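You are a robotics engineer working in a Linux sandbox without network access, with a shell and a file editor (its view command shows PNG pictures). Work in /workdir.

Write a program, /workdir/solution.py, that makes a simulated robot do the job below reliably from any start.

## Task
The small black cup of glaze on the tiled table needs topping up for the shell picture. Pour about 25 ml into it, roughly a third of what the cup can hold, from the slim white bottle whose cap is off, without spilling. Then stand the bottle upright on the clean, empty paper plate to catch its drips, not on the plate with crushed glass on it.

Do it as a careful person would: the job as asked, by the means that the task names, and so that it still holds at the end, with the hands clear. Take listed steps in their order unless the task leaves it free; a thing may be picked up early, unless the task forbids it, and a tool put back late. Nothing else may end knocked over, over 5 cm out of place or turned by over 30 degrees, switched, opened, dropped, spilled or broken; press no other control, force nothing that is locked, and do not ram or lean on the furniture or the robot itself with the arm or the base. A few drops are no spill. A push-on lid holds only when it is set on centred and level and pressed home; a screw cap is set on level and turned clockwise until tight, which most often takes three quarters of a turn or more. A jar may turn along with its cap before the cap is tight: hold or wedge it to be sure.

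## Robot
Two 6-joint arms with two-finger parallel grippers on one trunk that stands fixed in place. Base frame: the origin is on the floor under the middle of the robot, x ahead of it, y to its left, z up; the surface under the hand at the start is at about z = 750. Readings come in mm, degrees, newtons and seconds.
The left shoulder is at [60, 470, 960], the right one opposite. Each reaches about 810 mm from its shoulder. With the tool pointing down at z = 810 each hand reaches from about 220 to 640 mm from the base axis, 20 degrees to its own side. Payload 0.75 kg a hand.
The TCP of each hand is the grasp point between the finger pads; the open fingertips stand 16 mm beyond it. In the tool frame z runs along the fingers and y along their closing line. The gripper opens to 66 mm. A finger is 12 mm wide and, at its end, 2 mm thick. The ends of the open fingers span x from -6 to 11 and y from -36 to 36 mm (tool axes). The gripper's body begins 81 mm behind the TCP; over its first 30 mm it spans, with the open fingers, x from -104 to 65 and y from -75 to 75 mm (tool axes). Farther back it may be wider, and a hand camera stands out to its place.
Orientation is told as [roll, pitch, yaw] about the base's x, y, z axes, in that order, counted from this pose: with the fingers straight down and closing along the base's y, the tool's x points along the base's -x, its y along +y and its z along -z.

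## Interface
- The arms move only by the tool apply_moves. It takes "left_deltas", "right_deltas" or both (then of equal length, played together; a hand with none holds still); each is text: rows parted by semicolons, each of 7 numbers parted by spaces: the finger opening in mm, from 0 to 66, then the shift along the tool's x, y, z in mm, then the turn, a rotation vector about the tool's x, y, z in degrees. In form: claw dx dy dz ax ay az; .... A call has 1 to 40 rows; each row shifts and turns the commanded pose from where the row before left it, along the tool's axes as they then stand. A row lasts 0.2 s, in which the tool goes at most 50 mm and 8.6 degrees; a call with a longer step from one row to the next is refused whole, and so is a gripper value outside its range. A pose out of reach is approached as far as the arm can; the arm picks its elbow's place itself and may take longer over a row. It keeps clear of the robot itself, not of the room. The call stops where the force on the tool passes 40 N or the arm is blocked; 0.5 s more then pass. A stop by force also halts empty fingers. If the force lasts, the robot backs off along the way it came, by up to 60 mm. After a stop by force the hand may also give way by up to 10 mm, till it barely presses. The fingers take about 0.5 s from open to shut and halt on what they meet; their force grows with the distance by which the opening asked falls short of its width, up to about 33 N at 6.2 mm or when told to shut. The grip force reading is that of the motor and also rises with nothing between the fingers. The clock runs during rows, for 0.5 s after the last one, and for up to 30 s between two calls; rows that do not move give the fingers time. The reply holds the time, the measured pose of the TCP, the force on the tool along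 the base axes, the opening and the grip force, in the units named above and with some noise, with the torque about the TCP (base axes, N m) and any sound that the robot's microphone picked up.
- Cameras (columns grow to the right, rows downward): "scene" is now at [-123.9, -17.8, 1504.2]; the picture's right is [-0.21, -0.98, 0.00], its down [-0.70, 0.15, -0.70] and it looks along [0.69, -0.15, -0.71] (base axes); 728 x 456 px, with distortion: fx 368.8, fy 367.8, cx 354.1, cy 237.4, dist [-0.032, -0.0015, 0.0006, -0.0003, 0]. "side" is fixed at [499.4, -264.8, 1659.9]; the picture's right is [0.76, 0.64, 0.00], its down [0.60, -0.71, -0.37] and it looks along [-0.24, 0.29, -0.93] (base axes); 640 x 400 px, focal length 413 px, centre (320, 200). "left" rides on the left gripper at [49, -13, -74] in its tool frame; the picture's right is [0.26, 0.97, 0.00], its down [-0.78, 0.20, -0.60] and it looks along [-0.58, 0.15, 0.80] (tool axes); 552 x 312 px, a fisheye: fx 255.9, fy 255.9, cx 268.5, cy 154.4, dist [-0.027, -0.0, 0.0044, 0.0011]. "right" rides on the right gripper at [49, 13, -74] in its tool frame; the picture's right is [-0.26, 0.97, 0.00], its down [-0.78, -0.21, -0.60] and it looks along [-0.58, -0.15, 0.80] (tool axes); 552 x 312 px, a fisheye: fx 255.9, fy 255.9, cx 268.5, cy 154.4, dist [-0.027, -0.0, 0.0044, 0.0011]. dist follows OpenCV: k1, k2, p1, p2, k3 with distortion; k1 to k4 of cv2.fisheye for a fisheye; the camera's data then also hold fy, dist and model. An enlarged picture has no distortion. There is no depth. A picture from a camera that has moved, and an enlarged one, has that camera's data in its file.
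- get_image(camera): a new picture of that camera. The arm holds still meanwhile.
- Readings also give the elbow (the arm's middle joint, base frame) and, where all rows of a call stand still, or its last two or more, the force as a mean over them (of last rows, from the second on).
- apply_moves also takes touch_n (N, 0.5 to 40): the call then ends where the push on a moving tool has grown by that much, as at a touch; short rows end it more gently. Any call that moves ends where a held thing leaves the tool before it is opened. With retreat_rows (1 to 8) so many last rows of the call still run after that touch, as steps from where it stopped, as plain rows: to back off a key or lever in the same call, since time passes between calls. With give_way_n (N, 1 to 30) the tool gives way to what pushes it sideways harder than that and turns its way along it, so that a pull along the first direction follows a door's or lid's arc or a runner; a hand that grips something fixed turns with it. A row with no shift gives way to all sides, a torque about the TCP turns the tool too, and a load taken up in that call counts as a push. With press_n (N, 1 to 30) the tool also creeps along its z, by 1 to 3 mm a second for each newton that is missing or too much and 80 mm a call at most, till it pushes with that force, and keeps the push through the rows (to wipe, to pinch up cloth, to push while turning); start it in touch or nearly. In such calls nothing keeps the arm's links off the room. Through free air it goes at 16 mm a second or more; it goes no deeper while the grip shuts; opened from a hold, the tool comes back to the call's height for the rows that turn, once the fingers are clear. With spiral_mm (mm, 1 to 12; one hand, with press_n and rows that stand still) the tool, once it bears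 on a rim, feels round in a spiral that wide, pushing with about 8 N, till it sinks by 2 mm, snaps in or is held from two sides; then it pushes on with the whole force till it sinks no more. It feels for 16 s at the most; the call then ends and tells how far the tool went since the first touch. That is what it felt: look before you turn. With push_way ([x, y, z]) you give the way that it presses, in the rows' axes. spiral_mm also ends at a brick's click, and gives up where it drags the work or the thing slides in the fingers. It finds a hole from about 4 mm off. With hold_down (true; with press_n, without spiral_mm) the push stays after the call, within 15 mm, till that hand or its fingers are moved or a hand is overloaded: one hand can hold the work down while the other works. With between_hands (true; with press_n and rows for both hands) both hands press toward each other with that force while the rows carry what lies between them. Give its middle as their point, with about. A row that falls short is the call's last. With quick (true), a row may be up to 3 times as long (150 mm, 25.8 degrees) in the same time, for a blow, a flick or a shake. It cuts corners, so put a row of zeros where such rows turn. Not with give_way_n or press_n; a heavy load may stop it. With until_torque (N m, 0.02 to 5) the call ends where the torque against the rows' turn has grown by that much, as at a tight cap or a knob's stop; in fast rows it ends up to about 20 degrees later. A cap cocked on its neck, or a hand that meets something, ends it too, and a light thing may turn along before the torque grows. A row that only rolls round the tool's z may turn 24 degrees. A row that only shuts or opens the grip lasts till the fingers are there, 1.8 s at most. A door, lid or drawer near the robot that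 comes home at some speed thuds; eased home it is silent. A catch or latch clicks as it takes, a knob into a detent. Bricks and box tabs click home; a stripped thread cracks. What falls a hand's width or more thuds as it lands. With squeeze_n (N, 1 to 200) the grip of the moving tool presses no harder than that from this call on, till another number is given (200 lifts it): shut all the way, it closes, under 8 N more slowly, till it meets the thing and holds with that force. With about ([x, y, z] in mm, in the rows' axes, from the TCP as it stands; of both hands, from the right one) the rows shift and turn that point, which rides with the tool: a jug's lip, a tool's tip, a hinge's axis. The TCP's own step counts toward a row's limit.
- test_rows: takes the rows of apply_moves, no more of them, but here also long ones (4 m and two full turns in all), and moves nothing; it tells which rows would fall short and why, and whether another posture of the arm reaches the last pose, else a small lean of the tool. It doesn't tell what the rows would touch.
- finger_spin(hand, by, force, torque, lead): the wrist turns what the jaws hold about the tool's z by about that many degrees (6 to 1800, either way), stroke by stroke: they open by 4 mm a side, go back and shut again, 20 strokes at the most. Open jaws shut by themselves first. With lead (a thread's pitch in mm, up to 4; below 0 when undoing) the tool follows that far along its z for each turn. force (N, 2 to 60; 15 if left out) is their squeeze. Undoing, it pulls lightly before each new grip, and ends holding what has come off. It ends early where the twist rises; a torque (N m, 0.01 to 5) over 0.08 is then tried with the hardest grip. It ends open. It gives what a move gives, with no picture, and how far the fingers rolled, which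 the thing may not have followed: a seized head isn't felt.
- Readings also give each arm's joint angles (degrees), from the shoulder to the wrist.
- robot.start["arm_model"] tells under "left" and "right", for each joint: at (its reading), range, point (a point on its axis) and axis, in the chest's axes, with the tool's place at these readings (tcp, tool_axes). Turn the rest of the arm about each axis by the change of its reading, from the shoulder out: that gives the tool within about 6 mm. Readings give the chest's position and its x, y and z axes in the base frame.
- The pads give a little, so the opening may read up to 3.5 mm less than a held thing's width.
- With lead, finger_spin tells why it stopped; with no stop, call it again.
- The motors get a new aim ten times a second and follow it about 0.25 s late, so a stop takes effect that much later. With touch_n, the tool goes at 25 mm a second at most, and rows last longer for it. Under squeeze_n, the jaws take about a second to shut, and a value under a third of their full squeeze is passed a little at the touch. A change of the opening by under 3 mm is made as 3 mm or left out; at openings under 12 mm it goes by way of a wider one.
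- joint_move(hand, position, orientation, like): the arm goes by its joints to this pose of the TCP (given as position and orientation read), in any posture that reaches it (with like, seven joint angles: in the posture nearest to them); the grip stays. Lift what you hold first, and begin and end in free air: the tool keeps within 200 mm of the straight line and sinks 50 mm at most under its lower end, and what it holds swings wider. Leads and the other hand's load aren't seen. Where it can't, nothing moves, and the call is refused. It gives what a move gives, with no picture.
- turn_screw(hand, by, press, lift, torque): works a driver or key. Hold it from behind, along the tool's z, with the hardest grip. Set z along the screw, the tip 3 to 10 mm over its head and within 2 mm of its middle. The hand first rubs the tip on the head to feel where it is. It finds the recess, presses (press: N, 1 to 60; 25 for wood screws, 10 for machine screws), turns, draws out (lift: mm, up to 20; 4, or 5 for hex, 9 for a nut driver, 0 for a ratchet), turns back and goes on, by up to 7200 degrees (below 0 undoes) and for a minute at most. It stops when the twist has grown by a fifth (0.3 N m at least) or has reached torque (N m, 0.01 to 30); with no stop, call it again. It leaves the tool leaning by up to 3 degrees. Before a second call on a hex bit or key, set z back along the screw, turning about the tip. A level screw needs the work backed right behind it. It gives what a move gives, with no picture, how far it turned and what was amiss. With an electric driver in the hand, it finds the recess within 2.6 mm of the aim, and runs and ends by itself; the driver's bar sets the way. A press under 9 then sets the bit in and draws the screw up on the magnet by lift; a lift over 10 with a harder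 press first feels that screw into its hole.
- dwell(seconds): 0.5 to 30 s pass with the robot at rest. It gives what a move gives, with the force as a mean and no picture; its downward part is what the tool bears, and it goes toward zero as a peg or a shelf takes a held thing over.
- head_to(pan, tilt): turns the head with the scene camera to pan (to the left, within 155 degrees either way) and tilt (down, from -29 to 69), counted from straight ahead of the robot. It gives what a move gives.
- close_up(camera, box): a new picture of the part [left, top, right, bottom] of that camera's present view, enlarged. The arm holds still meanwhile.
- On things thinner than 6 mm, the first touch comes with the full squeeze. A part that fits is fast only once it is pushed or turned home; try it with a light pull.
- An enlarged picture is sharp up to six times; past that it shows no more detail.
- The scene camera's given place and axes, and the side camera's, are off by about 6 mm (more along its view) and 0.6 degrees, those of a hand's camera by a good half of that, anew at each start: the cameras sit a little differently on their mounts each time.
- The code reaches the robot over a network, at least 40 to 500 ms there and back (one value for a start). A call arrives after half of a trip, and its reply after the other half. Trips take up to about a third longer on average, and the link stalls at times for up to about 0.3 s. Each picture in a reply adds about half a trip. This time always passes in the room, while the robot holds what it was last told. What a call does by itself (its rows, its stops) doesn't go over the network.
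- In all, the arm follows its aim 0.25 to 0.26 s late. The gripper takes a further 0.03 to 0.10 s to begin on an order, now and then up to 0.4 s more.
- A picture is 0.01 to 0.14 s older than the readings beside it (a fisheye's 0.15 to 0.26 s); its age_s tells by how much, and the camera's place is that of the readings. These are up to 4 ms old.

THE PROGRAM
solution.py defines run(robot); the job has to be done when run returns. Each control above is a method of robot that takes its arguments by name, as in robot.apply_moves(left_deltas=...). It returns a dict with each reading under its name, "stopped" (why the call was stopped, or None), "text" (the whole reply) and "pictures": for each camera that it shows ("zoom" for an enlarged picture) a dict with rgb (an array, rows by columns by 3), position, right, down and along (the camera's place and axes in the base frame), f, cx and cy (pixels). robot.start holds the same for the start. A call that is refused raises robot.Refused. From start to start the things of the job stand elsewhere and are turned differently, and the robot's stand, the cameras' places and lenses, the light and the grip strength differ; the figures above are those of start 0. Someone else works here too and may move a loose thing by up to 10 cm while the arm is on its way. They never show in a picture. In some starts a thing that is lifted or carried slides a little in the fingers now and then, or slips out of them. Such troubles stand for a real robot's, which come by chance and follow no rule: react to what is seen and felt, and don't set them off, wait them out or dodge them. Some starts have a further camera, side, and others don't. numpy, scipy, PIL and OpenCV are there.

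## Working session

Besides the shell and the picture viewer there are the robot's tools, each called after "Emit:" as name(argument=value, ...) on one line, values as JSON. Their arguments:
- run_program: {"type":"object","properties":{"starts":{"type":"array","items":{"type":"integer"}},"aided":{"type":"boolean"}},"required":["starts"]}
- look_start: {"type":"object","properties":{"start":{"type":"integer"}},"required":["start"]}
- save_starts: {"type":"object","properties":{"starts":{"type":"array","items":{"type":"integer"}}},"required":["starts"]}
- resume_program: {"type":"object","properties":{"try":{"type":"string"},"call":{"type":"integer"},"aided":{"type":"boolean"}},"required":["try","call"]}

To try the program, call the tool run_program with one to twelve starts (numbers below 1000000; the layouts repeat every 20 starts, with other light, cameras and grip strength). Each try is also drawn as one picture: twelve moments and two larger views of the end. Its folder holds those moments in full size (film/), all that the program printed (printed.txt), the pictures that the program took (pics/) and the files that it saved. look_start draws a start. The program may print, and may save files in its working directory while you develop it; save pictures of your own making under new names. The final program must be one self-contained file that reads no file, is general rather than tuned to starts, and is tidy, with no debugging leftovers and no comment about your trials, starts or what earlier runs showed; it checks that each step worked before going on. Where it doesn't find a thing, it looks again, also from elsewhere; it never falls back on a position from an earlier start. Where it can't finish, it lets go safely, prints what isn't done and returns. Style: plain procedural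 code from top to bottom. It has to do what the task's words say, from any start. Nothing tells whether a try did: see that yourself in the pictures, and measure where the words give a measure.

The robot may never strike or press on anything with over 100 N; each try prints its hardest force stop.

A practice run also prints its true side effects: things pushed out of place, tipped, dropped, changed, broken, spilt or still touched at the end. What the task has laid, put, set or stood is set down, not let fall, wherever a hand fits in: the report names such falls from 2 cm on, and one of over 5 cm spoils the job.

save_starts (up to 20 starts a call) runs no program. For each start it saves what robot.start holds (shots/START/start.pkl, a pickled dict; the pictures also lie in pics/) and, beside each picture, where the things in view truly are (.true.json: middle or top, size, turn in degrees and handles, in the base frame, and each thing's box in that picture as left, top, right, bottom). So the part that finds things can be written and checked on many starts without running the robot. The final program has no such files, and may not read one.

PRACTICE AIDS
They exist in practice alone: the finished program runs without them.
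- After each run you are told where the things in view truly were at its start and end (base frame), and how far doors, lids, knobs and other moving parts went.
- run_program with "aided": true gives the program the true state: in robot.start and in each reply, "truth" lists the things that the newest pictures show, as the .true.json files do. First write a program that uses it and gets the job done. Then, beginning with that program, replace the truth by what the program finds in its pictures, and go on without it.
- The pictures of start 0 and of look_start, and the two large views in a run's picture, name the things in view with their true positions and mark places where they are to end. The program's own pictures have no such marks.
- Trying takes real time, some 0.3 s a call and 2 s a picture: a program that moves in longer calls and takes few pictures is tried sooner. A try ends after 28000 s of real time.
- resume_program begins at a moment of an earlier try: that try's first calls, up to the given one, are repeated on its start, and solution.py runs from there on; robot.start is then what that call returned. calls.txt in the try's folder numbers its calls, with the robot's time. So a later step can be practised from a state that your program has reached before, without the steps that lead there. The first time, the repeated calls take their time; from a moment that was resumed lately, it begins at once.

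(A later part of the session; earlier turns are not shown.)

```bash
cd /workdir && sed -n 330,680p dev/main.py
```

```text
    radii = CUP_FLOOR_RADIUS + CUP_TAPER * heights
    far_side = circle(1, 0, 120)[0][38:82]
    shores = radii[:, None, None] * far_side + heights[:, None, None] * UP
    at_rim = shores + (eye - shores) * ((rim_height - heights) / (eye[2] - heights))[:, None, None]
    shown = np.hypot(at_rim[..., 0], at_rim[..., 1]) < rim_radius - 1.5
    glaze, wall = (sample(grey, pixels(cup.view, shores + d * far_side, cup.base, cup.axis)) for d in (-0.8, 0.8))
    contrast = np.sum(np.clip(glaze - wall, 0, 1.5) * shown, 1) / np.maximum(shown.sum(1), 20)
    if contrast.max() < 0.25:
        return None
    weights = np.maximum(contrast - 0.7 * contrast.max(), 0) * (abs(heights - heights[contrast.argmax()]) < 2)
    radius = weights @ radii / weights.sum()
    return np.pi / (3 * CUP_TAPER) * (radius**3 - CUP_FLOOR_RADIUS**3) / 1000


def ml_per_degree(tilt):
    """How much more glaze rises above the bottle's lip for each further degree of tilt."""
    x, y, h = np.mgrid[-25:25:1., -25:25:2., 2:130:1.] + 0.5
    radii, heights = np.array(BOTTLE['wall'], float).T
    inside = np.hypot(x, y) < np.interp(h, heights, radii) - 1
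    lip_radius, lip_height = BOTTLE['mouth']
    runs_out_at = np.degrees(np.arctan2(lip_height - h[inside], x[inside] + lip_radius))
    return np.sum(abs(runs_out_at - tilt) < 2) * 0.002 / 4


# ---------------------------------------------------------------- moving

def reading(bot, hand):
    turn = Rotation.from_euler('xyz', bot.reply[hand + '_orientation'], degrees=True).as_matrix()
    return np.array(bot.reply[hand + '_position'], float), turn @ TOOL_DOWN


def finger_gap(bot):
    return bot.reply[bot.hand + '_gripper_width']


def play(bot, hand, rows, **options):
    """Send rows of shifts and turns in the tool's axes; False if they were stopped."""
    lines = [' '.join(f'{value:.3f}' for value in [bot.opening[hand], *row]) for row in rows]
    bot.views.pop(hand, None)
    for i in range(0, len(lines), 40):
        bot.reply = bot.robot.apply_moves(**{hand + '_deltas': ';'.join(lines[i:i + 40])}, **options)
        if bot.reply['stopped']:
            bot.command[hand] = reading(bot, hand)
            break
    if bot.grip and finger_gap(bot) < bot.grip.gap - 8:
        raise Slipped
    return not bot.reply['stopped']


def move(bot, hand, position, frame, mm=25, deg=6, rest=1, **options):
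    """Command a pose, swinging round the shoulder in rows of at most mm and deg; False if it was stopped."""
    start, start_frame = bot.command[hand]
    swing = bearing(hand, position) - bearing(hand, start)
    back = rotation([0, 0, -swing])
    shift = back @ (position - SHOULDER[hand]) - (start - SHOULDER[hand])
    turn = turn_vector(start_frame.T @ back @ frame)
    count = int(max(np.linalg.norm(position - start) * 1.15 / mm, (np.linalg.norm(turn) + abs(swing)) / deg)) + 1
    rows, here, axes = [], start, start_frame
    for t in [*np.arange(1, count + 1) / count, *[1] * rest]:
        swung = rotation([0, 0, t * swing])
        there = SHOULDER[hand] + swung @ (start - SHOULDER[hand] + t * shift)
        turned = swung @ start_frame @ rotation(t * turn)
        rows.append([*axes.T @ (there - here), *turn_vector(axes.T @ turned)])
        here, axes = there, turned
    bot.command[hand] = position, frame
    return play(bot, hand, rows, **options)


def travel(bot, hand, position, frame, **options):
    """A move through free air, tried once more if it is stopped."""
    for _ in range(2):
        if move(bot, hand, position, frame, **options):
            return
    raise GiveUp(f"the {hand} arm was stopped ({bot.reply['stopped']})")


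def steer(bot, position, frame, **options):
    """Bring the working hand's readings to a pose, allowing for how far the soft arm trails its command."""
    (now, now_frame), (command, command_frame) = reading(bot, bot.hand), bot.command[bot.hand]
    trail = np.clip(command - now, [-8, -8, 0], [8, 8, 14])
    travel(bot, bot.hand, position + trail, command_frame @ now_frame.T @ frame, **options)


def park(bot, hand):
    """Take a hand that points down to its own side, out of the head camera's view of the table."""
    travel(bot, hand, SHOULDER[hand] + [270, -20 * SIDE[hand], 100], tool_frame(-20 * SIDE[hand], 90), mm=40)


def pitch_hand(bot, hand, pitch):
    """Turn a hand that is at its own side to a new pitch, by the joints, so that its wrist ends unrolled."""
    position, frame = SHOULDER[hand] + [360, 0, 70], tool_frame(0, pitch)
    shoulder, forearm = map(float, arm_angles(hand, position, frame))
    bot.reply = bot.robot.joint_move(hand=hand, position=position.tolist(), orientation=[0, pitch - 90, 0],
                                     like=[0, shoulder, 0, forearm - shoulder, 0, 90 + pitch - forearm, 0])
    bot.command[hand] = position, frame
    if bot.reply['stopped']:
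        raise GiveUp(f"the {hand} arm was stopped ({bot.reply['stopped']})")


def withdraw(bot):
    """Lift the working hand and swing it out of the head camera's view of the table, any bottle upright."""
    pitch = grip_pitch(bot) if bot.grip else GRIP_PITCH
    position = bot.command[bot.hand][0]
    aside = np.array([450, 440 * SIDE[bot.hand], CARRY_Z + 15])
    for point in (np.r_[position[:2], max(position[2], aside[2])], aside):
        travel(bot, bot.hand, point, level_frame(bot.hand, point, pitch))


def back_off(bot):
    """Open the fingers and draw them back from around the bottle."""
    bot.grip, bot.opening[bot.hand] = None, 66
    position, frame = bot.command[bot.hand]
    travel(bot, bot.hand, position, frame, rest=3)
    travel(bot, bot.hand, position - 70 * frame[:, 2] + 25 * UP, frame, mm=10)
    withdraw(bot)


def post_camera(bot, point):
    """Hold the free hand's camera as near and as steeply over a point as its arm reaches; False if it doesn't."""
    hand = bot.free_hand
    heading = bearing(hand, point) - 8 * SIDE[hand]
    for elevation in (54, 50, 46, 42, 38):
        for distance in range(340, 640, 30):
            frame = tool_frame(heading, elevation + 14)
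            position = point - distance * tool_frame(heading, elevation)[:, 2] - frame @ HAND_CAMERA[hand]
            if in_reach(hand, position + 15 * UP, frame):
                travel(bot, hand, position + 15 * UP, frame, mm=35)
                travel(bot, hand, position, frame, rest=3)
                return True
    return False


# ---------------------------------------------------------------- finding things

def picture(bot, camera):
    bot.views[camera] = bot.robot.get_image(camera=camera)['pictures'][camera]
    return bot.views[camera]


def enlarge(bot, camera, point, radius):
    """An enlarged picture of what lies within radius of a point, or None if that is out of view."""
    whole = bot.views.get(camera) or picture(bot, camera)
    middle, half = project(whole, point), radius * pixels_per_mm(whole, point)
    size = whole['rgb'].shape[1::-1]
    low, high = np.clip(middle - half, 0, size), np.clip(middle + half, 0, size)
    if min(high - low) < 0.7 * half:
        return None
    return bot.robot.close_up(camera=camera, box=[int(v) for v in (*low, *high)])['pictures']['zoom']


def turn_head(bot, pan, tilt):
    bot.robot.head_to(pan=pan, tilt=tilt)
    bot.views.pop('scene', None)


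def at_height(view, point, z):
    """The point at height z that the camera sees in line with this one."""
    ray = point - view['position']
    return point + ray * (z - point[2]) / ray[2]


def confirm(bot, camera, shape, spot):
    """The place of a thing that stands on the table near a spot, or None if it isn't there."""
    half = shape['wall'][-1][1] / 2
    view = enlarge(bot, camera, spot + half * UP, 140 if shape is PLATE else 110)
    if view is None:
        return None
    shift, lean = ([20, 20, 8], 3) if camera == 'scene' else (35, 7)
    seen = fit(view, shape, spot, UP, shift, lean)
    if not looks_right(shape, seen) or angle(seen.axis, UP) > 12:
        return None
    middle = seen.base + half * seen.axis
    if camera == 'scene':
        middle = at_height(view, middle, TABLE_Z + half)
    return np.r_[middle[:2], TABLE_Z]


def scan(bot, camera, shape):
    """Look over the table within the arms' reach for a thing, and check the likeliest spots closely."""
    likely = []
    for y in (-240, 240):
        middle = np.array([500., y, TABLE_Z])
        view = enlarge(bot, camera, middle + 40 * UP, 280)
        if view is None:
            continue
        scale = min(1, 0.8 / pixels_per_mm(view, middle))
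        spots = middle + np.mgrid[-260:260:3., -270:270:3., 0:1].reshape(3, -1).T
        edges = outline(view, shape, middle, UP, 6)
        scores = match(view, edge_maps(view, scale), scale, 1, edges, spots, UP + 0 * spots)
        for _ in range(3):
            best = scores.argmax()
            likely.append((scores[best], spots[best]))
            scores[np.linalg.norm(spots - spots[best], axis=1) < 35] = 0
    for _, spot in sorted(likely, key=lambda pair: -pair[0])[:4]:
        place = confirm(bot, camera, shape, spot)
        if place is not None:
            return place
    return None


def find(bot, shape):
    """Where a thing stands now: seen by the head as it is, with the view cleared and turned, or by the free hand."""
    place = scan(bot, 'scene', shape)
    if place is not None:
        return place
    withdraw(bot)
    for pan, tilt in ((0, 52), (-18, 48), (18, 48)):
        turn_head(bot, pan, tilt)
        place = scan(bot, 'scene', shape)
        if place is not None:
            return place
    turn_head(bot, 0, 52)
    for y in (-120, 120):
        post_camera(bot, np.array([480., y, TABLE_Z + 120]))
        place = scan(bot, bot.free_hand, shape)
        park(bot, bot.free_hand)
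        if place is not None:
            return place
    raise GiveUp(f"the {shape['name']} is not to be seen standing on the table")


# ---------------------------------------------------------------- the bottle in the hand

def note_grip(bot, base, axis):
    """Measure with the hand's camera how the bottle sits in the fingers, from a guess in the tool's axes."""
    position, frame = reading(bot, bot.hand)
    view, fits = picture(bot, bot.hand), []
    for slide in (0, 12, 24):
        fits.append(fit(view, BOTTLE, position + frame @ (base - slide * axis), frame @ axis, 12, 12))
        if fits[-1].quality > 0.4:
            break
    seen = max(fits, key=lambda seen: seen.quality)
    found = seen.quality > 0.26 and finger_gap(bot) > BODY_GAP
    if found:
        base, axis = frame.T @ (seen.base - position), frame.T @ seen.axis
    elif finger_gap(bot) <= BODY_GAP:
        base = -BOTTLE['mouth'][1] * axis
    bot.grip = SimpleNamespace(base=base * [1, 0, 1], axis=unit(axis * [1, 0, 1]), gap=finger_gap(bot))
    bot.grip.waist = bot.grip.base + GRIP_HEIGHT * bot.grip.axis
    bot.grip.firm = found and -base @ axis < HIGHEST_GRIP and 6 < grip_pitch(bot) < 42


def check_grip(bot):
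    note_grip(bot, bot.grip.base, bot.grip.axis)


def grip_pitch(bot):
    """The hand's pitch at which the held bottle is upright."""
    return np.degrees(np.arctan2(-bot.grip.axis[2], -bot.grip.axis[0]))


def reset_error(bot):
    """A fine correction of the readings holds only near its pose: go back to the rough one from the pick-up."""
    bot.error_shift, bot.error_turn = bot.rough_error


def held_bottle(bot):
    """The held bottle's waist and axis: the readings, put right by what was seen."""
    position, frame = reading(bot, bot.hand)
    return position + frame @ bot.grip.waist + bot.error_shift, bot.error_turn @ frame @ bot.grip.axis


def upright_pose(bot, waist):
    """The readings at which the held bottle is truly upright, with its waist at a place."""
    frame = bot.error_turn.T @ level_frame(bot.hand, waist, grip_pitch(bot))
    return waist - bot.error_shift - frame @ bot.grip.waist, frame


def sight_bottle(bot, things, place, doubt):
    """Correct held_bottle by where the pictures show the bottle next to the thing at place; False if none does."""
    (waist, axis), reach = held_bottle(bot), doubt
    weights, shifts, axes = [np.eye(3) / doubt**2], [np.zeros(3)], [axis * (10 / doubt)**2]
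    for camera, thing in things.items():
        level = np.eye(3) if camera == 'scene' else align(thing.axis, UP)
        guess = thing.base + level.T @ (waist + shifts[-1] - GRIP_HEIGHT * axis - place)
        seen = fit(thing.view, BOTTLE, guess, level.T @ axis, reach, doubt / 10 + 3)
        if seen.quality < 0.32 or angle(level @ seen.axis, axis) > 10:
            continue
        seen_waist = seen.base + GRIP_HEIGHT * seen.axis
        distance = np.linalg.norm(seen_waist - thing.view['position'])
        ray = (seen_waist - thing.view['position']) / distance
        weights.append((np.eye(3) - np.outer(ray, ray)) / 1.5**2 + np.outer(ray, ray) / (distance / 80)**2)
        shifts.append(place + level @ (seen_waist - thing.base) - waist)
        axes.append(level @ seen.axis * (1 - (ray @ seen.axis)**2) * 1500 / distance)
        reach = min(reach, 20)
    if len(shifts) == 1:
        return False
    bot.error_shift = bot.error_shift + np.linalg.solve(sum(weights), sum(w @ s for w, s in zip(weights, shifts)))
    bot.error_turn = align(axis, unit(sum(axes))) @ bot.error_turn
    return True


# ---------------------------------------------------------------- picking up

def hover_behind(bot):
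    """Bring the open hand high behind the bottle, following it if it is moved meanwhile; gives its place."""
    before = None
    for _ in range(5):
        place = find(bot, BOTTLE)
        frame = level_frame(bot.hand, place)
        travel(bot, bot.hand, np.r_[(place - STAND_OFF * frame[:, 2])[:2], CARRY_Z + 10], frame)
        if before is not None and np.linalg.norm(place - before) < 15:
            return place
        before = place
    raise GiveUp('the bottle is not seen twice in the same place')


def reach_for(bot, place):
    """Bring the open fingers round the bottle, steered by the hand's camera.

    Gives the bottle's foot and axis in the tool's axes, or None if it isn't there.
    """
    frame = level_frame(bot.hand, place)
    travel(bot, bot.hand, place + (GRIP_HEIGHT + 25) * UP - STAND_OFF * frame[:, 2], frame, mm=15)
    base, axis, shift, lean = place, UP, [70, 70, 35], 8
    for gap in (60, 45, 30, -4, -4):
        seen = fit(picture(bot, bot.hand), BOTTLE, base, axis, shift, lean)
        if seen.quality < 0.25:
            return None
        base, axis, shift, lean = seen.base, seen.axis, 12, 4.5
        position, now = reading(bot, bot.hand)
        upright = align(UP, axis) @ frame
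        goal = base + GRIP_HEIGHT * axis - gap * upright[:, 2]
        if gap < 0 and np.all(abs(now.T @ (goal - position)) < [6, 4, 4]):
            break
        steer(bot, goal, upright, mm=10, rest=2)
    position, now = reading(bot, bot.hand)
    return now.T @ (base - position), now.T @ axis


def note_place(bot, place):
    """Note where the gripped bottle stands, and by how much the readings miss its place and its upright."""
    position, frame = bot.command[bot.hand]
    waist, seen = position + frame @ bot.grip.waist, confirm(bot, 'scene', BOTTLE, place)
    bot.picked_at = waist if seen is None else np.r_[seen[:2], waist[2]]
    bot.rough_error = bot.picked_at - waist, align(frame @ bot.grip.axis, UP)


def lift(bot):
    """Raise the bottle to carrying height, unless it is seen to slide on the way."""
    position, frame = bot.command[bot.hand]
    for height in np.linspace(position[2], CARRY_Z, 4)[1:]:
        if bot.grip.firm:
            travel(bot, bot.hand, np.r_[position[:2], height], frame, mm=12)
            check_grip(bot)


def pick_up(bot):
    place = hover_behind(bot)
    in_fingers = reach_for(bot, place)
    if in_fingers:
```

```bash
cd /workdir && sed -n 680,1000p dev/main.py; cat dev/ed.py dev/wrap.py dev/sum.py
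```

```text
    if in_fingers:
        bot.opening[bot.hand] = 0
        travel(bot, bot.hand, *bot.command[bot.hand], rest=3, squeeze_n=200)
    if in_fingers and finger_gap(bot) > BODY_GAP:
        note_grip(bot, *in_fingers)
        note_place(bot, place)
        lift(bot)
    else:
        back_off(bot)


# ---------------------------------------------------------------- pouring

def roll_for(bot, tilt):
    """The turn of the tool, as a rotation vector, that tilts the pouring bottle so much further."""
    tilt_per_roll = np.cos(np.radians(GRIP_PITCH)) * np.cos(np.radians(POUR_PITCH))
    return np.array([0, 0, SIDE[bot.hand] * tilt / tilt_per_roll])


def axis_after(bot, tilt):
    """The held bottle's axis once it is tilted so much further."""
    return bot.error_turn @ reading(bot, bot.hand)[1] @ rotation(roll_for(bot, tilt)) @ bot.grip.axis


def waist_over(cup, axis):
    """The waist's place that puts the lip over the cup at the end of a dip, with the foot well clear between dips."""
    tilt, (lip_radius, lip_height) = np.radians(angle(axis, UP)), BOTTLE['mouth']
    to_lip = (lip_height - GRIP_HEIGHT) * np.sin(tilt) + lip_radius * np.cos(tilt)
    tilt -= np.radians(DIP_TILT)
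    height = np.interp(np.degrees(tilt), [42, 52], [75, 36]) + GRIP_HEIGHT * np.cos(tilt) + 26 * np.sin(tilt)
    return cup - (to_lip + 3) * unit(axis * [1, 1, 0]) + max(90, height) * UP


def pour_heading(bot, cup):
    """A heading that turns the bottle's mouth toward the head, so that the hand doesn't hide the cup."""
    straight = bearing(bot.hand, cup)
    for swing in (40, 30, 20, LEAST_SWING):
        heading = straight - SIDE[bot.hand] * max(LEAST_SWING, min(swing, 80 - abs(straight)))
        frame = tool_frame(heading, POUR_PITCH) @ rotation(roll_for(bot, 80))
        waist = waist_over(cup, frame @ bot.grip.axis)
        if in_reach(bot.hand, waist + 25 * unit((waist - SHOULDER[bot.hand]) * [1, 1, 0]), frame):
            return heading
    raise GiveUp('the cup is out of reach')


def bring_to_cup(bot, cup):
    """Carry the bottle upright to the cup and tilt it there, well short of pouring."""
    heading = pour_heading(bot, cup)
    frame = tool_frame(heading, POUR_PITCH) @ rotation(roll_for(bot, FIRST_TILT))
    reset_error(bot)
    waist = waist_over(cup, frame @ rotation(roll_for(bot, DIP_TILT)) @ bot.grip.axis) - bot.error_shift
    travel(bot, bot.hand, np.r_[waist[:2], CARRY_Z], tool_frame(heading, grip_pitch(bot)), mm=20)
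    travel(bot, bot.hand, waist + 25 * UP, frame, deg=4)


def watch_cup(bot, cup, earlier):
    """The cup as each camera sees it now, with the bottle in view; sought near where it was seen earlier, if it was."""
    cups, height = {}, held_bottle(bot)[0][2] - TABLE_Z
    for camera, before in earlier.items():
        base, axis = (before.base, before.axis) if before else (cup, UP)
        shift, lean = (6, 1) if before else (20, 2) if camera == 'scene' else (50, 7)
        view = enlarge(bot, camera, base + 0.75 * height * UP, height + 30)
        seen = view and fit_cup(view, base, axis, shift, lean)
        if seen and looks_right(CUP, seen):
            cups[camera] = seen
    return cups


def read_level(bot, cups):
    """Bring bot.poured up to date from the first camera that shows the glaze; False if none does."""
    for camera, cup in cups.items():
        view = enlarge(bot, camera, cup.base + 30 * UP, 90 if camera == 'scene' else 70)
        seen = view and fit_cup(view, cup.base, cup.axis, 5, 2)
        level = glaze_ml(seen) if seen and looks_right(CUP, seen) else None
        if level is not None:
            cup.base, cup.axis = seen.base, seen.axis
            if bot.first_ml is None or level < bot.first_ml - 1:
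                bot.first_ml = level
            bot.poured = level - bot.first_ml
            return True
    return False


def missing_ml(bot):
    return WANTED_ML - bot.poured if bot.poured < WANTED_ML - NEAR_ENOUGH_ML else 0


def dip(bot):
    """Tip the bottle further for a moment and back, in one call, so that no delay can lengthen the pour."""
    tilts = [DIP_TILT / 4] * 4 + [0] * 7 + [-DIP_TILT / 2] * 2 + [0] * 3
    return play(bot, bot.hand, [[0, 0, 0, *roll_for(bot, tilt)] for tilt in tilts])


def pour_in_dips(bot, cup, cameras):
    """Dip ever deeper, reading the level after each dip, until it is right or the aim or the grip is in doubt."""
    cups, doubt, before_dip = dict.fromkeys(cameras), 45, bot.poured
    for _ in range(60):
        check_grip(bot)
        now = watch_cup(bot, cup, cups)
        if not (read_level(bot, now) and missing_ml(bot) and bot.grip.firm and sight_bottle(bot, now, cup, doubt)):
            return
        cups.update(now)
        doubt = 10
        waist, dipped = held_bottle(bot)[0], axis_after(bot, DIP_TILT)
        if angle(dipped, UP) > MOST_TILT:
            raise GiveUp('no more glaze comes out of the bottle')
        on_aim = np.linalg.norm((waist_over(cup, dipped) - waist)[:2]) < 8
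        left_over = max(0, bot.poured - before_dip) * (1 / RUN_OFF - 1)
        needed = min(PORTION_ML, missing_ml(bot)) / RUN_OFF - left_over
        step = np.clip(needed / ml_per_degree(angle(dipped, UP) + 2), -2, 6) if on_aim else 0
        shift = waist_over(cup, axis_after(bot, DIP_TILT + step)) - waist
        position, frame = bot.command[bot.hand]
        if np.linalg.norm(shift) > 3:
            position = position + shift
        travel(bot, bot.hand, position, frame @ rotation(roll_for(bot, step)), mm=8, deg=3)
        if on_aim:
            before_dip = bot.poured
            if not dip(bot):
                return


def stop_pouring(bot):
    """Roll the bottle back a little, raise it, and only then bring it upright."""
    position, frame = bot.command[bot.hand]
    if angle(held_bottle(bot)[1], UP) > 50:
        frame = frame @ rotation(roll_for(bot, -11))
        travel(bot, bot.hand, position + 28 * UP, frame, mm=20, deg=7, rest=3)
    position, heading = np.r_[position[:2], CARRY_Z + 10], np.degrees(np.arctan2(frame[1, 2], frame[0, 2]))
    travel(bot, bot.hand, position, frame, mm=15, rest=0)
    travel(bot, bot.hand, position, tool_frame(heading, grip_pitch(bot)), deg=5)
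    check_grip(bot)


def pour(bot):
    cup = find(bot, CUP)
    bring_to_cup(bot, cup)
    posted = post_camera(bot, cup + CUP['mouth'][1] * UP)
    pour_in_dips(bot, cup, [bot.free_hand, 'scene'] if posted else ['scene'])
    stop_pouring(bot)


# ---------------------------------------------------------------- setting down

def lower_until_it_stands(bot):
    """Lower the bottle in short steps until the hand has clearly ceased to follow, then take the push off."""
    free_sags = []
    for _ in range(25):
        (position, frame), before = bot.command[bot.hand], reading(bot, bot.hand)[0][2]
        position = position - 4 * UP
        travel(bot, bot.hand, position, frame, mm=2.5, rest=2)
        height = reading(bot, bot.hand)[0][2]
        if before - height > 2:
            free_sags.append(position[2] - height)
        push = max(free_sags, default=7) - (position[2] - height)
        if push > 9:
            travel(bot, bot.hand, position + push * UP, frame, mm=4)
            return True
    return False


def put_on_table(bot, waist):
    """Set the bottle down on the table, with its waist at about this place, and let go."""
    reset_error(bot)
    if angle(held_bottle(bot)[1], UP) > 20:
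        stop_pouring(bot)
    (here, here_frame), (position, frame) = bot.command[bot.hand], upright_pose(bot, waist + 24 * UP)
    if np.linalg.norm((position - here)[:2]) > 20:
        travel(bot, bot.hand, np.r_[here[:2], CARRY_Z + 10], here_frame, mm=15)
        travel(bot, bot.hand, np.r_[position[:2], CARRY_Z + 10], frame, mm=15)
    travel(bot, bot.hand, np.r_[position[:2], min(position[2], bot.command[bot.hand][0][2])], frame, mm=7)
    if not lower_until_it_stands(bot):
        raise GiveUp('the bottle could not be set down')
    back_off(bot)


def pass_to_free_hand(bot, plate):
    """Stand the bottle on a bare spot beside a plate that is too far for this hand, and let the other one work."""
    withdraw(bot)
    cup, view = find(bot, CUP), enlarge(bot, 'scene', plate, 260)
    spots = [spot for spot in plate + circle(180, 0, 48)[0]
             if all(np.linalg.norm((spot - shoulder)[:2]) < 735 for shoulder in SHOULDER.values())
             and view and is_bare(SimpleNamespace(view=view, base=spot, axis=UP), 56)]
    if not spots:
        raise GiveUp('the plate is out of reach')
    put_on_table(bot, max(spots, key=lambda spot: np.linalg.norm(spot - cup)) + (GRIP_HEIGHT + 15) * UP)
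    bot.hand, bot.free_hand = bot.free_hand, bot.hand
    pitch_hand(bot, bot.free_hand, 90)
    pitch_hand(bot, bot.hand, 5)


def waist_on(bot, plate):
    """The waist's place for standing on the plate: its middle, or as near as the arm reaches; None if too far."""
    inward = unit((SHOULDER[bot.hand] - plate) * [1, 1, 0])
    for offset in range(0, PLATE_ROOM + 1, 2):
        waist = plate + offset * inward + GRIP_HEIGHT * UP
        if in_reach(bot.hand, *upright_pose(bot, waist)):
            return waist
    return None


def watch_plate(bot, plate):
    """The plate as the head sees it now, or None if it is no longer at that place."""
    view = enlarge(bot, 'scene', plate + 50 * UP, 150)
    seen = view and fit(view, PLATE, plate, UP, [14, 14, 6], 1)
    if not seen or seen.quality < 0.2:
        return None
    seen.base = at_height(view, seen.base, TABLE_Z)
    return seen


def hover_over(bot, plate):
    """Bring the bottle upright to just above the plate, steered by the head's camera; False if that fails."""
    reset_error(bot)
    doubt = 40
    for height in (CARRY_Z - TABLE_Z - GRIP_HEIGHT - 15, 60, 40, 28):
        waist = waist_on(bot, plate)
        if waist is None:
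            return False
        steer(bot, *upright_pose(bot, waist + height * UP), mm=20, deg=4)
        check_grip(bot)
        if height <= 60:
            seen = watch_plate(bot, plate)
            if seen is None:
                return False
            if sight_bottle(bot, {'scene': seen}, plate, doubt):
                doubt = 12
    return np.linalg.norm((held_bottle(bot)[0] - plate)[:2]) < PLATE_ROOM + 7


def stand_on_plate(bot):
    """True if the bottle is then seen standing on the plate, with the hand clear."""
    plate = find(bot, PLATE)
    if hover_over(bot, plate) and lower_until_it_stands(bot):
        back_off(bot)
        return np.linalg.norm(find(bot, BOTTLE) - plate) < PLATE_ROOM + 14 and watch_plate(bot, plate) is not None
    if waist_on(bot, plate) is None:
        pass_to_free_hand(bot, plate)
    else:
        withdraw(bot)
    return False


# ---------------------------------------------------------------- the job

def do_job(bot):
    turn_head(bot, 0, 52)
    park(bot, bot.free_hand)
    park(bot, bot.hand)
    pitch_hand(bot, bot.hand, 5)
    for _ in range(25):
        try:
            park(bot, bot.free_hand)
            if not bot.grip:
                pick_up(bot)
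            elif not bot.grip.firm:
                print('The bottle does not sit well in the fingers and is gripped anew.')
                put_on_table(bot, bot.picked_at)
            elif missing_ml(bot):
                pour(bot)
            elif stand_on_plate(bot):
                return
        except Slipped:
            print('The bottle slipped in the fingers.')
            if finger_gap(bot) > NECK_GAP:
                check_grip(bot)
            else:
                back_off(bot)
    raise GiveUp('too many attempts failed')


def run(robot):
    cv2.setNumThreads(1)
    bot = SimpleNamespace(robot=robot, reply=robot.start, hand='right', free_hand='left', views={},
                          opening=dict.fromkeys(SIDE, 66), grip=None, picked_at=None,
                          rough_error=None, error_shift=None, error_turn=None, first_ml=None, poured=0.)
    bot.command = {hand: reading(bot, hand) for hand in SIDE}
    try:
        do_job(bot)
        print(f'Poured about {bot.poured:.0f} ml into the cup; the bottle stands on the clean plate.')
    except (GiveUp, robot.Refused) as reason:
        print(f'Not finished: {reason}. About {bot.poured:.0f} of {WANTED_ML} ml are poured, '
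              'and the bottle is not known to stand on the plate.')
        try:
            if bot.grip:
                put_on_table(bot, bot.picked_at)
        except (GiveUp, Slipped, robot.Refused):
            print('The bottle could not be put back.')
s=open('/workdir/dev/main.py').read()
def sub(a,b):
    global s
    assert s.count(a)==1,(s.count(a),a)
    s=s.replace(a,b)
def between(a,b,new):
    global s
    i=s.index(a); j=s.index(b,i); s=s[:i]+new+s[j:]
def save():
    open('/workdir/dev/main.py','w').write(s)
    open('/workdir/solution.py','w').write(s+open('/workdir/dev/wrap.py').read())
    compile(s,'main','exec')


# ======================= development logging only =======================
import pickle, time, traceback
np.set_printoptions(precision=1, suppress=True, linewidth=200)
DBG = open('dbg.txt', 'w'); LOG = []; ST = SimpleNamespace(truth={}, t=0, bot=None, cur=None)
def dbg(*a): print('%6.1f' % ST.t, *a, file=DBG, flush=True)
def true(n):
    t = ST.truth.get(n)
    return None if t is None else (np.array(t['centre']), t['tilt'], t.get('foot_top_z'))
class Spy:
    def __init__(s, r): s._r = r; s.start = r.start; s.Refused = r.Refused
    def __getattr__(s, name):
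        f = getattr(s._r, name)
        def call(**kw):
            r = f(**kw); ST.t = r.get('t', ST.t)
            if r.get('pictures'):
                ST.truth = {t['name']: t for t in r.get('truth', [])}
                for k, c in r['pictures'].items():
                    ST.cur = dict(c=c, cam=kw.get('camera'), tag='%.0f' % ST.t, t=ST.t, truth=ST.truth, fits=[], where=[x.name for x in traceback.extract_stack()[-6:-1]],
                                  read={k: v for k, v in r.items() if k not in ('pictures', 'truth', 'text')})
                    LOG.append(ST.cur)
            if r.get('stopped'): dbg('STOP', r['stopped'])
            if 'sound' in r.get('text', '').lower() or 'heard' in r.get('text', '').lower(): dbg('SOUND', [l for l in r['text'].split('\n') if 'sound' in l.lower() or 'heard' in l.lower()])
            return r
        return call
def wrap(name, after):
    f = globals()[name]
    def g(*a, **k):
        t0 = time.process_time(); out = f(*a, **k); after(out, time.process_time() - t0, *a, **k); return out
    globals()[name] = g
def enter(name):
    f = globals()[name]
    def g(*a, **k):
        dbg('>>', name, *[x['name'] if isinstance(x, dict) and 'name' in x else '' for x in a[1:]]); return f(*a, **k)
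    globals()[name] = g
TN = {BOTTLE['name']: 'glaze bottle', CUP['name']: 'black cup', PLATE['name']: 'clean paper plate'}
def a_move(out, dt, bot, hand, *a, **k):
    p, R = reading(bot, hand); c, C = bot.command[hand]; r = bot.reply
    dbg('  move', hand, p, 'lag', c - p, turn_vector(C @ R.T), 'q', np.array(r[hand + '_joint angles']), 'F', np.array(r[hand + '_ft_force']), 'w', r[hand + '_gripper_width'], r[hand + '_grasp_force'])
def a_refine(out, dt, view, shape, *a):
    for e in LOG[::-1][:4]:
        if e['c']['rgb'] is view['rgb']:
            e['fits'].append((shape['name'], out.base, out.axis, out.quality)); t = e['truth'].get(TN[shape['name']])
            mid = out.base + out.axis * shape['wall'][-1][1] / 2
            dbg('  fit #%d' % [x is e for x in LOG].index(True), e['cam'], shape['name'].split()[-1], 'q %.2f' % out.quality, mid, 'tilt %.1f' % angle(out.axis, UP),
                *(('err', mid - t['centre'], 'true tilt', t['tilt']) if t else ()))
def a_sight(out, dt, bot, things, place, *a):
    w, ax = held_bottle(bot); t = true('glaze bottle'); ref = true('black cup' if 'left' in things or np.linalg.norm(w - place) < 0 else 'clean paper plate')
    near = min([true(n) for n in ('black cup', 'clean paper plate') if true(n)], key=lambda x: np.linalg.norm(x[0] - place), default=None)
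    rel = w + (65.5 - GRIP_HEIGHT) * ax - place
    dbg('  SIGHT', out, 'shift', bot.error_shift, 'turn', turn_vector(bot.error_turn), 'rel', rel, 'tilt %.1f' % angle(ax, UP), 'lip', w + 44 * ax - place,
        *(('relerr', rel - (t[0] - np.r_[near[0][:2], 750]), 'true tilt', t[1], 'foot', t[2][0]) if t and near else ()), 'cpu %.1f' % dt)
wrap('move', a_move); wrap('fit', a_refine); wrap('fit_cup', lambda out, dt, view, *a: a_refine(out, dt, view, CUP)); wrap('sight_bottle', a_sight)
wrap('read_level', lambda out, dt, bot, cups: dbg('  LEVEL', out, '%.1f' % bot.poured, 'first', bot.first_ml and round(bot.first_ml, 1), 'tilt %.2f' % angle(held_bottle(bot)[1], UP), 'true', (true('glaze bottle') or [0, 0])[1], ST.cur['cam'], 'cpu %.2f' % dt))
wrap('looks_right', lambda out, dt, shape, seen: None if out else dbg('  LOOKS WRONG', shape['name']))
wrap('note_grip', lambda out, dt, bot, *a: dbg('  GRIP', bot.grip.base + GRIP_HEIGHT * bot.grip.axis, 'pitch %.1f' % grip_pitch(bot), 'firm', bot.grip.firm))
wrap('lower_until_it_stands', lambda out, dt, bot: (picture(bot, 'scene'), dbg('  DOWN', out, true('glaze bottle'), true('clean paper plate'))))
wrap('note_place', lambda out, dt, bot, place: dbg('  USUAL', bot.rough_error[0], turn_vector(bot.rough_error[1])))
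wrap('dip', lambda out, dt, bot: dbg('  DIPPED to %.2f' % (angle(held_bottle(bot)[1], UP) + DIP_TILT), 'q7', bot.reply[bot.hand + '_joint angles'][6]))
for n in 'find pick_up hover_behind reach_for back_off withdraw pass_to_free_hand pour pour_in_dips stop_pouring stand_on_plate hover_over lower_until_it_stands put_on_table'.split(): enter(n)


_run = run
def run(robot):
    try: _run(Spy(robot))
    finally:
        for e in LOG:
            e['c'] = dict(e['c']); e['c']['jpg'] = cv2.imencode('.jpg', e['c'].pop('rgb'), [cv2.IMWRITE_JPEG_QUALITY, 98, cv2.IMWRITE_JPEG_SAMPLING_FACTOR, cv2.IMWRITE_JPEG_SAMPLING_FACTOR_444])[1]
        pickle.dump(LOG, open('log.pkl', 'wb'))
import sys,re,glob
import numpy as np
for run in sorted(sum([glob.glob('/workdir/runs/'+a+'*') for a in sys.argv[1:]],[]),key=lambda r:(r.split('_')[0],int(r.split('start')[-1]))):
    T=open(run+'/dbg.txt').read().split('\n'); out=[];d=None; ev=[]; q={}; first=None; grips=[]
    for l in T:
        w=l.split()
        if 'DIPPED' in l: d=float(w[3])
        elif 'LEVEL' in l:
            first=w[5]
            if w[2]=='False': ev.append('nolevel@'+w[0])
            if d is not None:
                if abs(float(w[3]))>0.4: out.append('%.1f:%s'%(d,w[3]))
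                d=None
            last=w[3]
        elif '>> stop_pouring' in l: out.append('|')
        elif 'STOP' in l: ev.append('STOP@%s(%s)'%(w[0],re.sub(r'stopped in |; the comm.*|\(\w+ hand\)','',' '.join(w[2:]))[:50]))
        elif 'SIGHT False' in l: ev.append('nosight@'+w[0])
        elif 'LOOKS WRONG' in l: ev.append('wrong-%s@%s'%(w[-1],w[0]))
        elif '>> put_on_table' in l: ev.append('putback@'+w[0])
        elif 'GRIP' in l:
            grips.append([float(x) for x in re.findall(r'-?\d+\.\d*',l)[1:5]])
            if 'False' in l: ev.append('loose@'+w[0])
        elif ' fit #' in l: q.setdefault(w[3]+'-'+w[4],[]).append(float(w[6]))
    n=lambda k:sum(('>> '+k+' ' in l+' ') for l in T)
    print(run.split('/')[-1],'first',first,'last',last if first else None,' '.join(out),'reach',n('reach_for'),'pour',n('pour'),'hover',n('hover_over'))
    g=np.array(grips)
    print('    q',' '.join('%s %.2f/%.2f'%(k,min(v),np.median(v)) for k,v in sorted(q.items())), ('| grip x %.0f..%.0f z %.0f..%.0f p %.0f..%.0f'%(g[:,0].min(),g[:,0].max(),g[:,2].min(),g[:,2].max(),g[:,3].min(),g[:,3].max())) if len(g) else '')
    if ev: print('    ',' '.join(ev))
```

```bash
cd /workdir && for r in runs/017_start* runs/015_start10[0-3]; do echo == $r; awk '/>> lower_until/{f=1} /DOWN/{print; f=0} f' $r/dbg.txt | cut -c1-110; grep -B3 USUAL $r/dbg.txt | grep move | cut -c1-110; done | head -220
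```

```text
== runs/017_start124
 329.5 >> lower_until_it_stands
 331.4   move right [553.6  77.2 857.8] lag [ 0.6  1.1 11.9] [ 0.9 -0.6 -0.1] q [ 44.8  58.3   0.   56.6 -90.6
 333.1   move right [553.   77.3 853.2] lag [ 1.2  1.  12.5] [ 0.9 -0.6 -0.1] q [ 44.8  58.7   0.   56.7 -88.5
 334.9   move right [553.   77.1 850. ] lag [ 1.2  1.2 11.7] [ 0.9 -0.5 -0. ] q [ 44.8  59.1   0.   56.7 -86.5
 336.7   move right [553.3  77.5 850.1] lag [0.9 0.8 7.6] [ 0.6 -0.5 -0. ] q [ 44.8  59.2   0.   56.7 -84.6 -1
 338.5   move right [553.5  78.  850.5] lag [0.7 0.3 3.2] [ 0.3 -0.4 -0. ] q [ 44.8  59.3   0.   56.6 -83.3 -1
 340.3   move right [553.4  78.  850.1] lag [ 0.8  0.3 12.9] [ 0.9 -0.6 -0.1] q [ 44.8  59.3   0.   56.3 -87.4
 340.3   DOWN True None None
 460.2 >> lower_until_it_stands
 462.1   move left [569.6  72.4 862.4] lag [ 0.7 -1.  -3.9] [-0.1 -0.1  0.3] q [ 32.9  43.3   0.   91.  -36.1 
 464.1   move left [568.6  72.7 860.5] lag [ 1.7 -1.3  8.9] [-0.4 -0.6  0.4] q [ 32.9  43.3   0.   91.  -37.  
 464.1   DOWN True None None
 541.6 >> lower_until_it_stands
 545.5   move left [480.1 234.3 859.8] lag [ 1.4  1.5 -3.7] [ 0.5 -0.3  0.3] q [ 21.5  24.7   0.  130.8 -27.3 
 547.3   move left [480.3 234.3 857.2] lag [ 1.2  1.5 -5.1] [ 0.6 -0.1  0.2] q [ 21.5  25.3   0.  130.7 -27.  
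 549.0   move left [480.1 234.4 852.7] lag [ 1.4  1.4 -4.6] [ 0.6 -0.1  0.2] q [ 21.5  26.1   0.  130.7 -26.7 
 550.9   move left [479.9 234.4 848.1] lag [ 1.6  1.4 -4. ] [ 0.6 -0.1  0.3] q [ 21.5  27.    0.  130.6 -26.3 
 552.6   move left [479.7 234.3 844.3] lag [ 1.8  1.5 -4.2] [ 0.6 -0.2  0.4] q [ 21.5  27.7   0.  130.5 -26.2 
 554.3   move left [480.9 233.3 844.2] lag [ 0.6  2.5 -8.1] [0.7 0.3 0.4] q [ 21.5  28.2   0.  130.2 -26.  -48
 556.1   move left [482.3 232.4 844. ] lag [ -0.8   3.4 -11.9] [1.2 0.8 0.4] q [ 21.5  28.6   0.  130.  -25.7 
 557.9   move left [483.3 231.7 844.5] lag [ -1.8   4.1 -16.4] [1.6 1.3 0.5] q [ 21.5  29.1   0.  129.8 -25.5 
 559.9   move left [482.8 232.1 844.1] lag [-1.3  3.7 -3.3] [1.  0.3 0.5] q [ 21.5  28.5   0.  129.7 -26.2 -48
 559.9   DOWN True None None
== runs/017_start126
 325.2 >> lower_until_it_stands
 326.9   move right [519.2  22.5 860.4] lag [0.7 2.4 8.1] [ 0.8 -0.8  0.2] q [ 40.8  47.3   0.   79.1 -65.4 -2
 328.7   move right [518.8  22.8 856.1] lag [1.1 2.1 8.4] [ 0.8 -0.8  0.2] q [ 40.8  47.8   0.   79.1 -64.5 -2
 330.4   move right [518.3  22.3 850.3] lag [ 1.6  2.6 10.2] [ 1.  -1.   0.2] q [ 40.8  48.4   0.   79.1 -63.7
 332.1   move right [518.1  22.4 847.6] lag [1.8 2.5 8.9] [ 0.9 -0.9  0.1] q [ 40.8  48.7   0.   79.1 -62.8 -2
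 333.8   move right [517.6  22.3 843.5] lag [2.3 2.6 9. ] [ 0.9 -1.1  0.1] q [ 40.8  49.2   0.   79.1 -62.2 -2
 335.6   move right [517.8  23.1 843.1] lag [2.1 1.8 5.4] [ 0.6 -1.   0.1] q [ 40.8  49.4   0.   79.  -61.5 -2
 337.3   move right [518.9  24.  843. ] lag [1.  0.9 1.5] [ 0.1 -1.   0.3] q [ 40.8  49.7   0.   78.6 -60.7 -2
 339.0   move right [519.6  25.  843. ] lag [ 0.3 -0.1 -2.5] [-0.3 -0.7  0.3] q [ 40.8  50.    0.   78.4 -59.8
 340.9   move right [519.7  23.9 842.8] lag [ 0.2  1.  10.4] [ 0.  -1.3  0.2] q [ 40.6  49.9   0.   78.3 -61.7
 340.9   DOWN True None None
 423.1 >> lower_until_it_stands
 426.9   move left [483.4 220.  857.7] lag [ 3.6 -1.8  6.4] [-0.9 -1.2 -0. ] q [ 22.3  27.3   0.  128.7 -28.  
 428.7   move left [483.2 220.1 853.9] lag [ 3.8 -1.9  6.2] [-0.8 -1.2  0. ] q [ 22.4  28.    0.  128.7 -27.7 
 430.4   move left [483.1 220.3 849.3] lag [ 3.9 -2.1  6.8] [-0.8 -1.2 -0.1] q [ 22.4  28.9   0.  128.6 -27.4 
 432.1   move left [482.7 219.7 846.2] lag [ 4.3 -1.5  5.9] [-0.9 -1.3  0. ] q [ 22.4  29.5   0.  128.5 -27.4 
 433.9   move left [482.5 220.3 842.2] lag [ 4.5 -2.1  5.9] [-0.8 -1.2  0. ] q [ 22.3  30.3   0.  128.5 -27.1 
 435.6   move left [482.4 220.1 838.1] lag [ 4.6 -1.9  6. ] [-0.8 -1.2  0. ] q [ 22.3  31.1   0.  128.3 -26.9 
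 437.3   move left [482.9 219.7 837.9] lag [ 4.1 -1.5  2.2] [-0.6 -0.7  0.1] q [ 22.3  31.4   0.  128.2 -26.6 
 439.1   move left [484.5 219.1 837.9] lag [ 2.5 -0.9 -1.8] [-0.1 -0.2  0.1] q [ 22.3  31.9   0.  127.9 -26.6 
 440.8   move left [485.8 218.3 837.7] lag [ 1.2 -0.1 -5.6] [0.3 0.1 0. ] q [ 22.3  32.4   0.  127.7 -26.2 -53
 442.7   move left [485.8 218.3 837.9] lag [ 1.2 -0.1  6.6] [-0.1 -0.4  0. ] q [ 22.3  32.    0.  127.6 -26.6 
 442.7   DOWN True None None
== runs/017_start144
 304.9 >> lower_until_it_stands
 308.3   move right [426.9 208.  883.8] lag [-0.   2.1 13.4] [ 1.2 -0.4 -0. ] q [  58.9   66.1    0.    35.2 -
 309.9   move right [426.6 208.3 880.4] lag [ 0.3  1.8 12.8] [ 1.1 -0.4 -0.1] q [  58.9   66.4    0.    35.3 -
 311.5   move right [426.2 208.2 876.6] lag [ 0.7  1.9 12.6] [ 1.1 -0.4 -0.1] q [  58.9   66.8    0.    35.3 -
 313.1   move right [426.2 208.2 872.1] lag [ 0.7  1.9 13.1] [ 1.2 -0.4 -0.1] q [  58.9   67.2    0.    35.4 -
 314.8   move right [425.5 207.5 863.4] lag [ 1.4  2.6 17.8] [ 1.6 -0.7 -0.2] q [  58.9   67.8    0.    35.5 -
 316.4   move right [425.8 207.7 861. ] lag [ 1.1  2.4 16.2] [ 1.5 -0.6 -0.2] q [  58.9   68.1    0.    35.4 -
 318.0   move right [425.6 208.1 859.3] lag [ 1.3  2.  13.9] [ 1.3 -0.4 -0.1] q [  58.9   68.3    0.    35.6 -
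 319.6   move right [425.6 207.8 856.3] lag [ 1.3  2.3 12.9] [ 1.2 -0.4 -0.2] q [  58.9   68.6    0.    35.6 -
 321.2   move right [425.2 207.7 852.2] lag [ 1.7  2.4 13. ] [ 1.2 -0.5 -0.2] q [  59.    69.     0.    35.6 -
 322.8   move right [424.7 206.8 843.9] lag [ 2.2  3.3 17.3] [ 1.7 -0.7 -0.3] q [  59.    69.6    0.    35.6 -
 324.4   move right [425.4 207.6 844. ] lag [ 1.5  2.5 13.2] [ 1.2 -0.6 -0.2] q [  59.    69.9    0.    35.3 -
 326.1   move right [425.8 208.6 844.4] lag [1.1 1.5 8.8] [ 0.9 -0.4 -0.1] q [  59.    70.2    0.    34.9 -132
 327.7   move right [426.3 208.7 844.5] lag [0.6 1.4 4.7] [ 0.1 -0.4  0.2] q [  59.    70.3    0.    35.2 -129
 329.5   move right [426.8 207.7 843.7] lag [ 0.1  2.4 18.6] [ 1.  -0.8  0.2] q [  58.9   70.2    0.    34.9 -
 329.5   DOWN True None None
== runs/017_start153
 237.5 >> lower_until_it_stands
 240.0   move right [337.9 143.7 871.8] lag [-2.6  3.5 19.9] [ 1.8 -0.4  0.1] q [ 62.   46.1   0.   84.1 -29.9
 241.4   move right [337.7 144.  873.3] lag [-2.4  3.2 14.4] [ 1.4 -0.3  0.1] q [ 62.   46.1   0.   84.1 -29.4
 242.8   move right [337.7 144.2 873.2] lag [-2.4  3.  10.5] [ 1.2 -0.1  0.1] q [ 62.   46.2   0.   84.1 -28.9
 244.2   move right [337.7 144.1 869.2] lag [-2.4  3.1 10.5] [ 1.3 -0.1  0.1] q [ 62.   46.7   0.   84.2 -28.5
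 245.7   move right [337.2 144.  865.4] lag [-1.9  3.2 10.3] [ 1.3 -0.2  0.1] q [ 62.1  47.1   0.   84.2 -28.1
 247.1   move right [336.7 143.  858.7] lag [-1.4  4.2 13. ] [ 1.5 -0.3  0.1] q [ 62.1  47.8   0.   84.2 -27.9
 248.5   move right [336.8 143.1 854.5] lag [-1.5  4.1 13.2] [ 1.5 -0.3  0.1] q [ 62.1  48.2   0.   84.1 -27.4
 249.9   move right [336.3 142.8 850.9] lag [-1.   4.4 12.8] [ 1.5 -0.4 -0.1] q [ 62.1  48.7   0.   84.1 -27.3
 251.3   move right [336.2 142.4 846.4] lag [-0.9  4.8 13.3] [ 1.6 -0.4  0. ] q [ 62.1  49.3   0.   84.  -26.8
 252.7   move right [336.2 142.7 844.9] lag [-0.9  4.5 10.8] [ 1.4 -0.4  0. ] q [ 62.1  49.5   0.   84.  -26.6
 254.1   move right [336.4 143.2 845.1] lag [-1.1  4.   6.6] [ 1.  -0.2  0.1] q [ 62.1  49.7   0.   83.9 -26. 
 255.7   move right [336.8 143.9 844.7] lag [-1.5  3.3  3. ] [ 0.6 -0.3  0. ] q [ 62.1  50.    0.   83.7 -25.7
 257.1   move right [336.5 144.  844.6] lag [-1.2  3.2 13.4] [ 0.8 -0.3 -0.1] q [ 62.1  49.9   0.   83.7 -26.1
 257.1   DOWN True None None
== runs/015_start100
 200.2 >> lower_until_it_stands
 204.0   move right [408.  140.6 852.3] lag [ 1.3  3.3 15.7] [ 1.4 -0.8 -0.1] q [ 54.7  53.6   0.   70.7 -58.8
 205.4   move right [408.4 140.7 850. ] lag [ 0.9  3.2 14. ] [ 1.3 -0.7 -0. ] q [ 54.7  53.9   0.   70.6 -57.9
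 206.8   move right [408.  140.2 844.8] lag [ 1.3  3.7 15.2] [ 1.4 -0.8 -0. ] q [ 54.8  54.5   0.   70.5 -57.3
 208.2   move right [407.9 140.6 842.8] lag [ 1.4  3.3 13.2] [ 1.2 -0.7 -0.1] q [ 54.8  54.8   0.   70.5 -56.4
 209.6   move right [408.2 141.  842.7] lag [1.1 2.9 9.3] [ 0.8 -0.6 -0.1] q [ 54.7  55.    0.   70.4 -55.5 -2
 211.0   move right [408.8 142.1 842.8] lag [0.5 1.8 5.2] [ 0.4 -0.6 -0.1] q [ 54.7  55.3   0.   70.1 -54.8 -2
 212.6   move right [408.7 142.  843. ] lag [ 0.6  1.9 15.5] [ 0.6 -0.6 -0.3] q [ 54.7  55.3   0.   70.  -56. 
 212.6   DOWN True None None
== runs/015_start101
 197.7 >> lower_until_it_stands
 200.2   move right [377.6 215.7 835.7] lag [ 1.7  4.2 14.8] [ 1.5 -0.7 -0. ] q [ 61.8  66.    0.   47.  -88.1
 201.5   move right [378.  216.6 834.9] lag [ 1.3  3.3 11.6] [ 1.3 -0.5 -0.1] q [ 61.8  66.4   0.   46.5 -87.1
 202.9   move right [378.7 217.6 834.7] lag [0.6 2.3 7.8] [ 0.7 -0.2 -0.1] q [ 61.8  66.8   0.   46.1 -84.2 -1
 204.3   move right [378.9 217.9 834.7] lag [0.4 2.  3.8] [ 0.5 -0.1 -0. ] q [ 61.8  66.9   0.   46.  -83.4 -1
 205.9   move right [378.8 217.7 834.7] lag [ 0.5  2.2 14.8] [ 0.8 -0.3 -0.1] q [ 61.8  66.8   0.   46.  -85.3
 205.9   DOWN True None None
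== runs/015_start102
 220.9 >> lower_until_it_stands
 224.3   move right [448.3 120.8 854.8] lag [4.4 0.4 7.6] [ 0.9 -0.5 -0.4] q [ 52.4  53.7   0.   71.4 -44.  -2
 225.8   move right [448.9 121.  855.2] lag [3.8 0.2 3.2] [ 0.5 -0.2 -0.4] q [ 52.4  53.9   0.   71.3 -43.3 -2
 227.3   move right [449.9 122.1 855. ] lag [ 2.8 -0.9 -0.6] [ 0.1 -0.1 -0.4] q [ 52.4  54.3   0.   70.9 -42.8
 229.0   move right [449.6 122.  855. ] lag [ 3.1 -0.8 11.6] [ 0.4 -0.2 -0.6] q [ 52.3  54.2   0.   70.8 -44.1
 229.0   DOWN True None None
== runs/015_start103
  48.0 >> lower_until_it_stands
  49.8   move right [ 405.6 -178.   863.9] lag [0.7 1.2 4.1] [ 0.4 -0.6  0.3] q [ 32.4  20.    0.  136.8 -25.9
  51.5   move right [ 405.1 -178.2  860.5] lag [1.2 1.4 3.5] [ 0.5 -0.6  0.2] q [ 32.4  20.7   0.  136.9 -25.6
  53.2   move right [ 405.5 -177.4  860.2] lag [ 0.8  0.6 -0.2] [ 0.1 -0.2  0.1] q [ 32.4  21.2   0.  136.9 -2
  54.9   move right [ 404.9 -177.9  860.2] lag [1.4 1.1 9.5] [ 0.7 -0.7  0.2] q [ 32.5  20.7   0.  136.8 -25.7
  54.9   DOWN True None None
 366.9 >> lower_until_it_stands
 370.9   move right [367.3 146.3 869.9] lag [ 1.3  1.6 11.8] [ 0.8 -0.8  0. ] q [  59.8   47.6    0.    68.7 -
 372.7   move right [367.5 146.  867.9] lag [1.1 1.9 9.8] [ 0.6 -0.7  0.1] q [  59.8   47.7    0.    69.  -125
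 374.4   move right [367.2 145.4 861.9] lag [ 1.4  2.5 11.8] [ 0.8 -0.8  0. ] q [  59.8   48.2    0.    69.2 -
 376.2   move right [367.4 144.9 857.2] lag [ 1.2  3.  12.5] [ 1.  -0.6 -0. ] q [  59.7   48.6    0.    69.3 -
 377.8   move right [368.1 144.9 853.8] lag [ 0.5  3.  11.9] [ 0.9 -0.5  0. ] q [  59.7   49.     0.    69.3 -
 379.5   move right [368.2 144.8 851.3] lag [ 0.4  3.1 10.4] [ 0.9 -0.5  0.1] q [  59.7   49.2    0.    69.4 -
 381.2   move right [367.5 144.4 844.8] lag [ 1.1  3.5 12.9] [ 1.2 -0.7  0.1] q [  59.7   49.8    0.    69.4 -
 382.9   move right [367.8 144.6 842.5] lag [ 0.8  3.3 11.2] [ 1.  -0.6  0.2] q [  59.7   50.2    0.    69.4 -
 384.6   move right [368.3 145.3 842.3] lag [0.3 2.6 7.4] [ 0.7 -0.6  0.2] q [  59.7   50.3    0.    69.4 -116
 386.3   move right [368.9 146.1 842.3] lag [-0.3  1.8  3.4] [ 0.2 -0.4  0.3] q [  59.7   50.4    0.    69.4 -
 388.0   move right [369.2 145.7 842.1] lag [-0.6  2.2 13.1] [ 0.6 -0.8  0.9] q [  59.8   50.4    0.    69.2 -
 388.0   DOWN True None None
```

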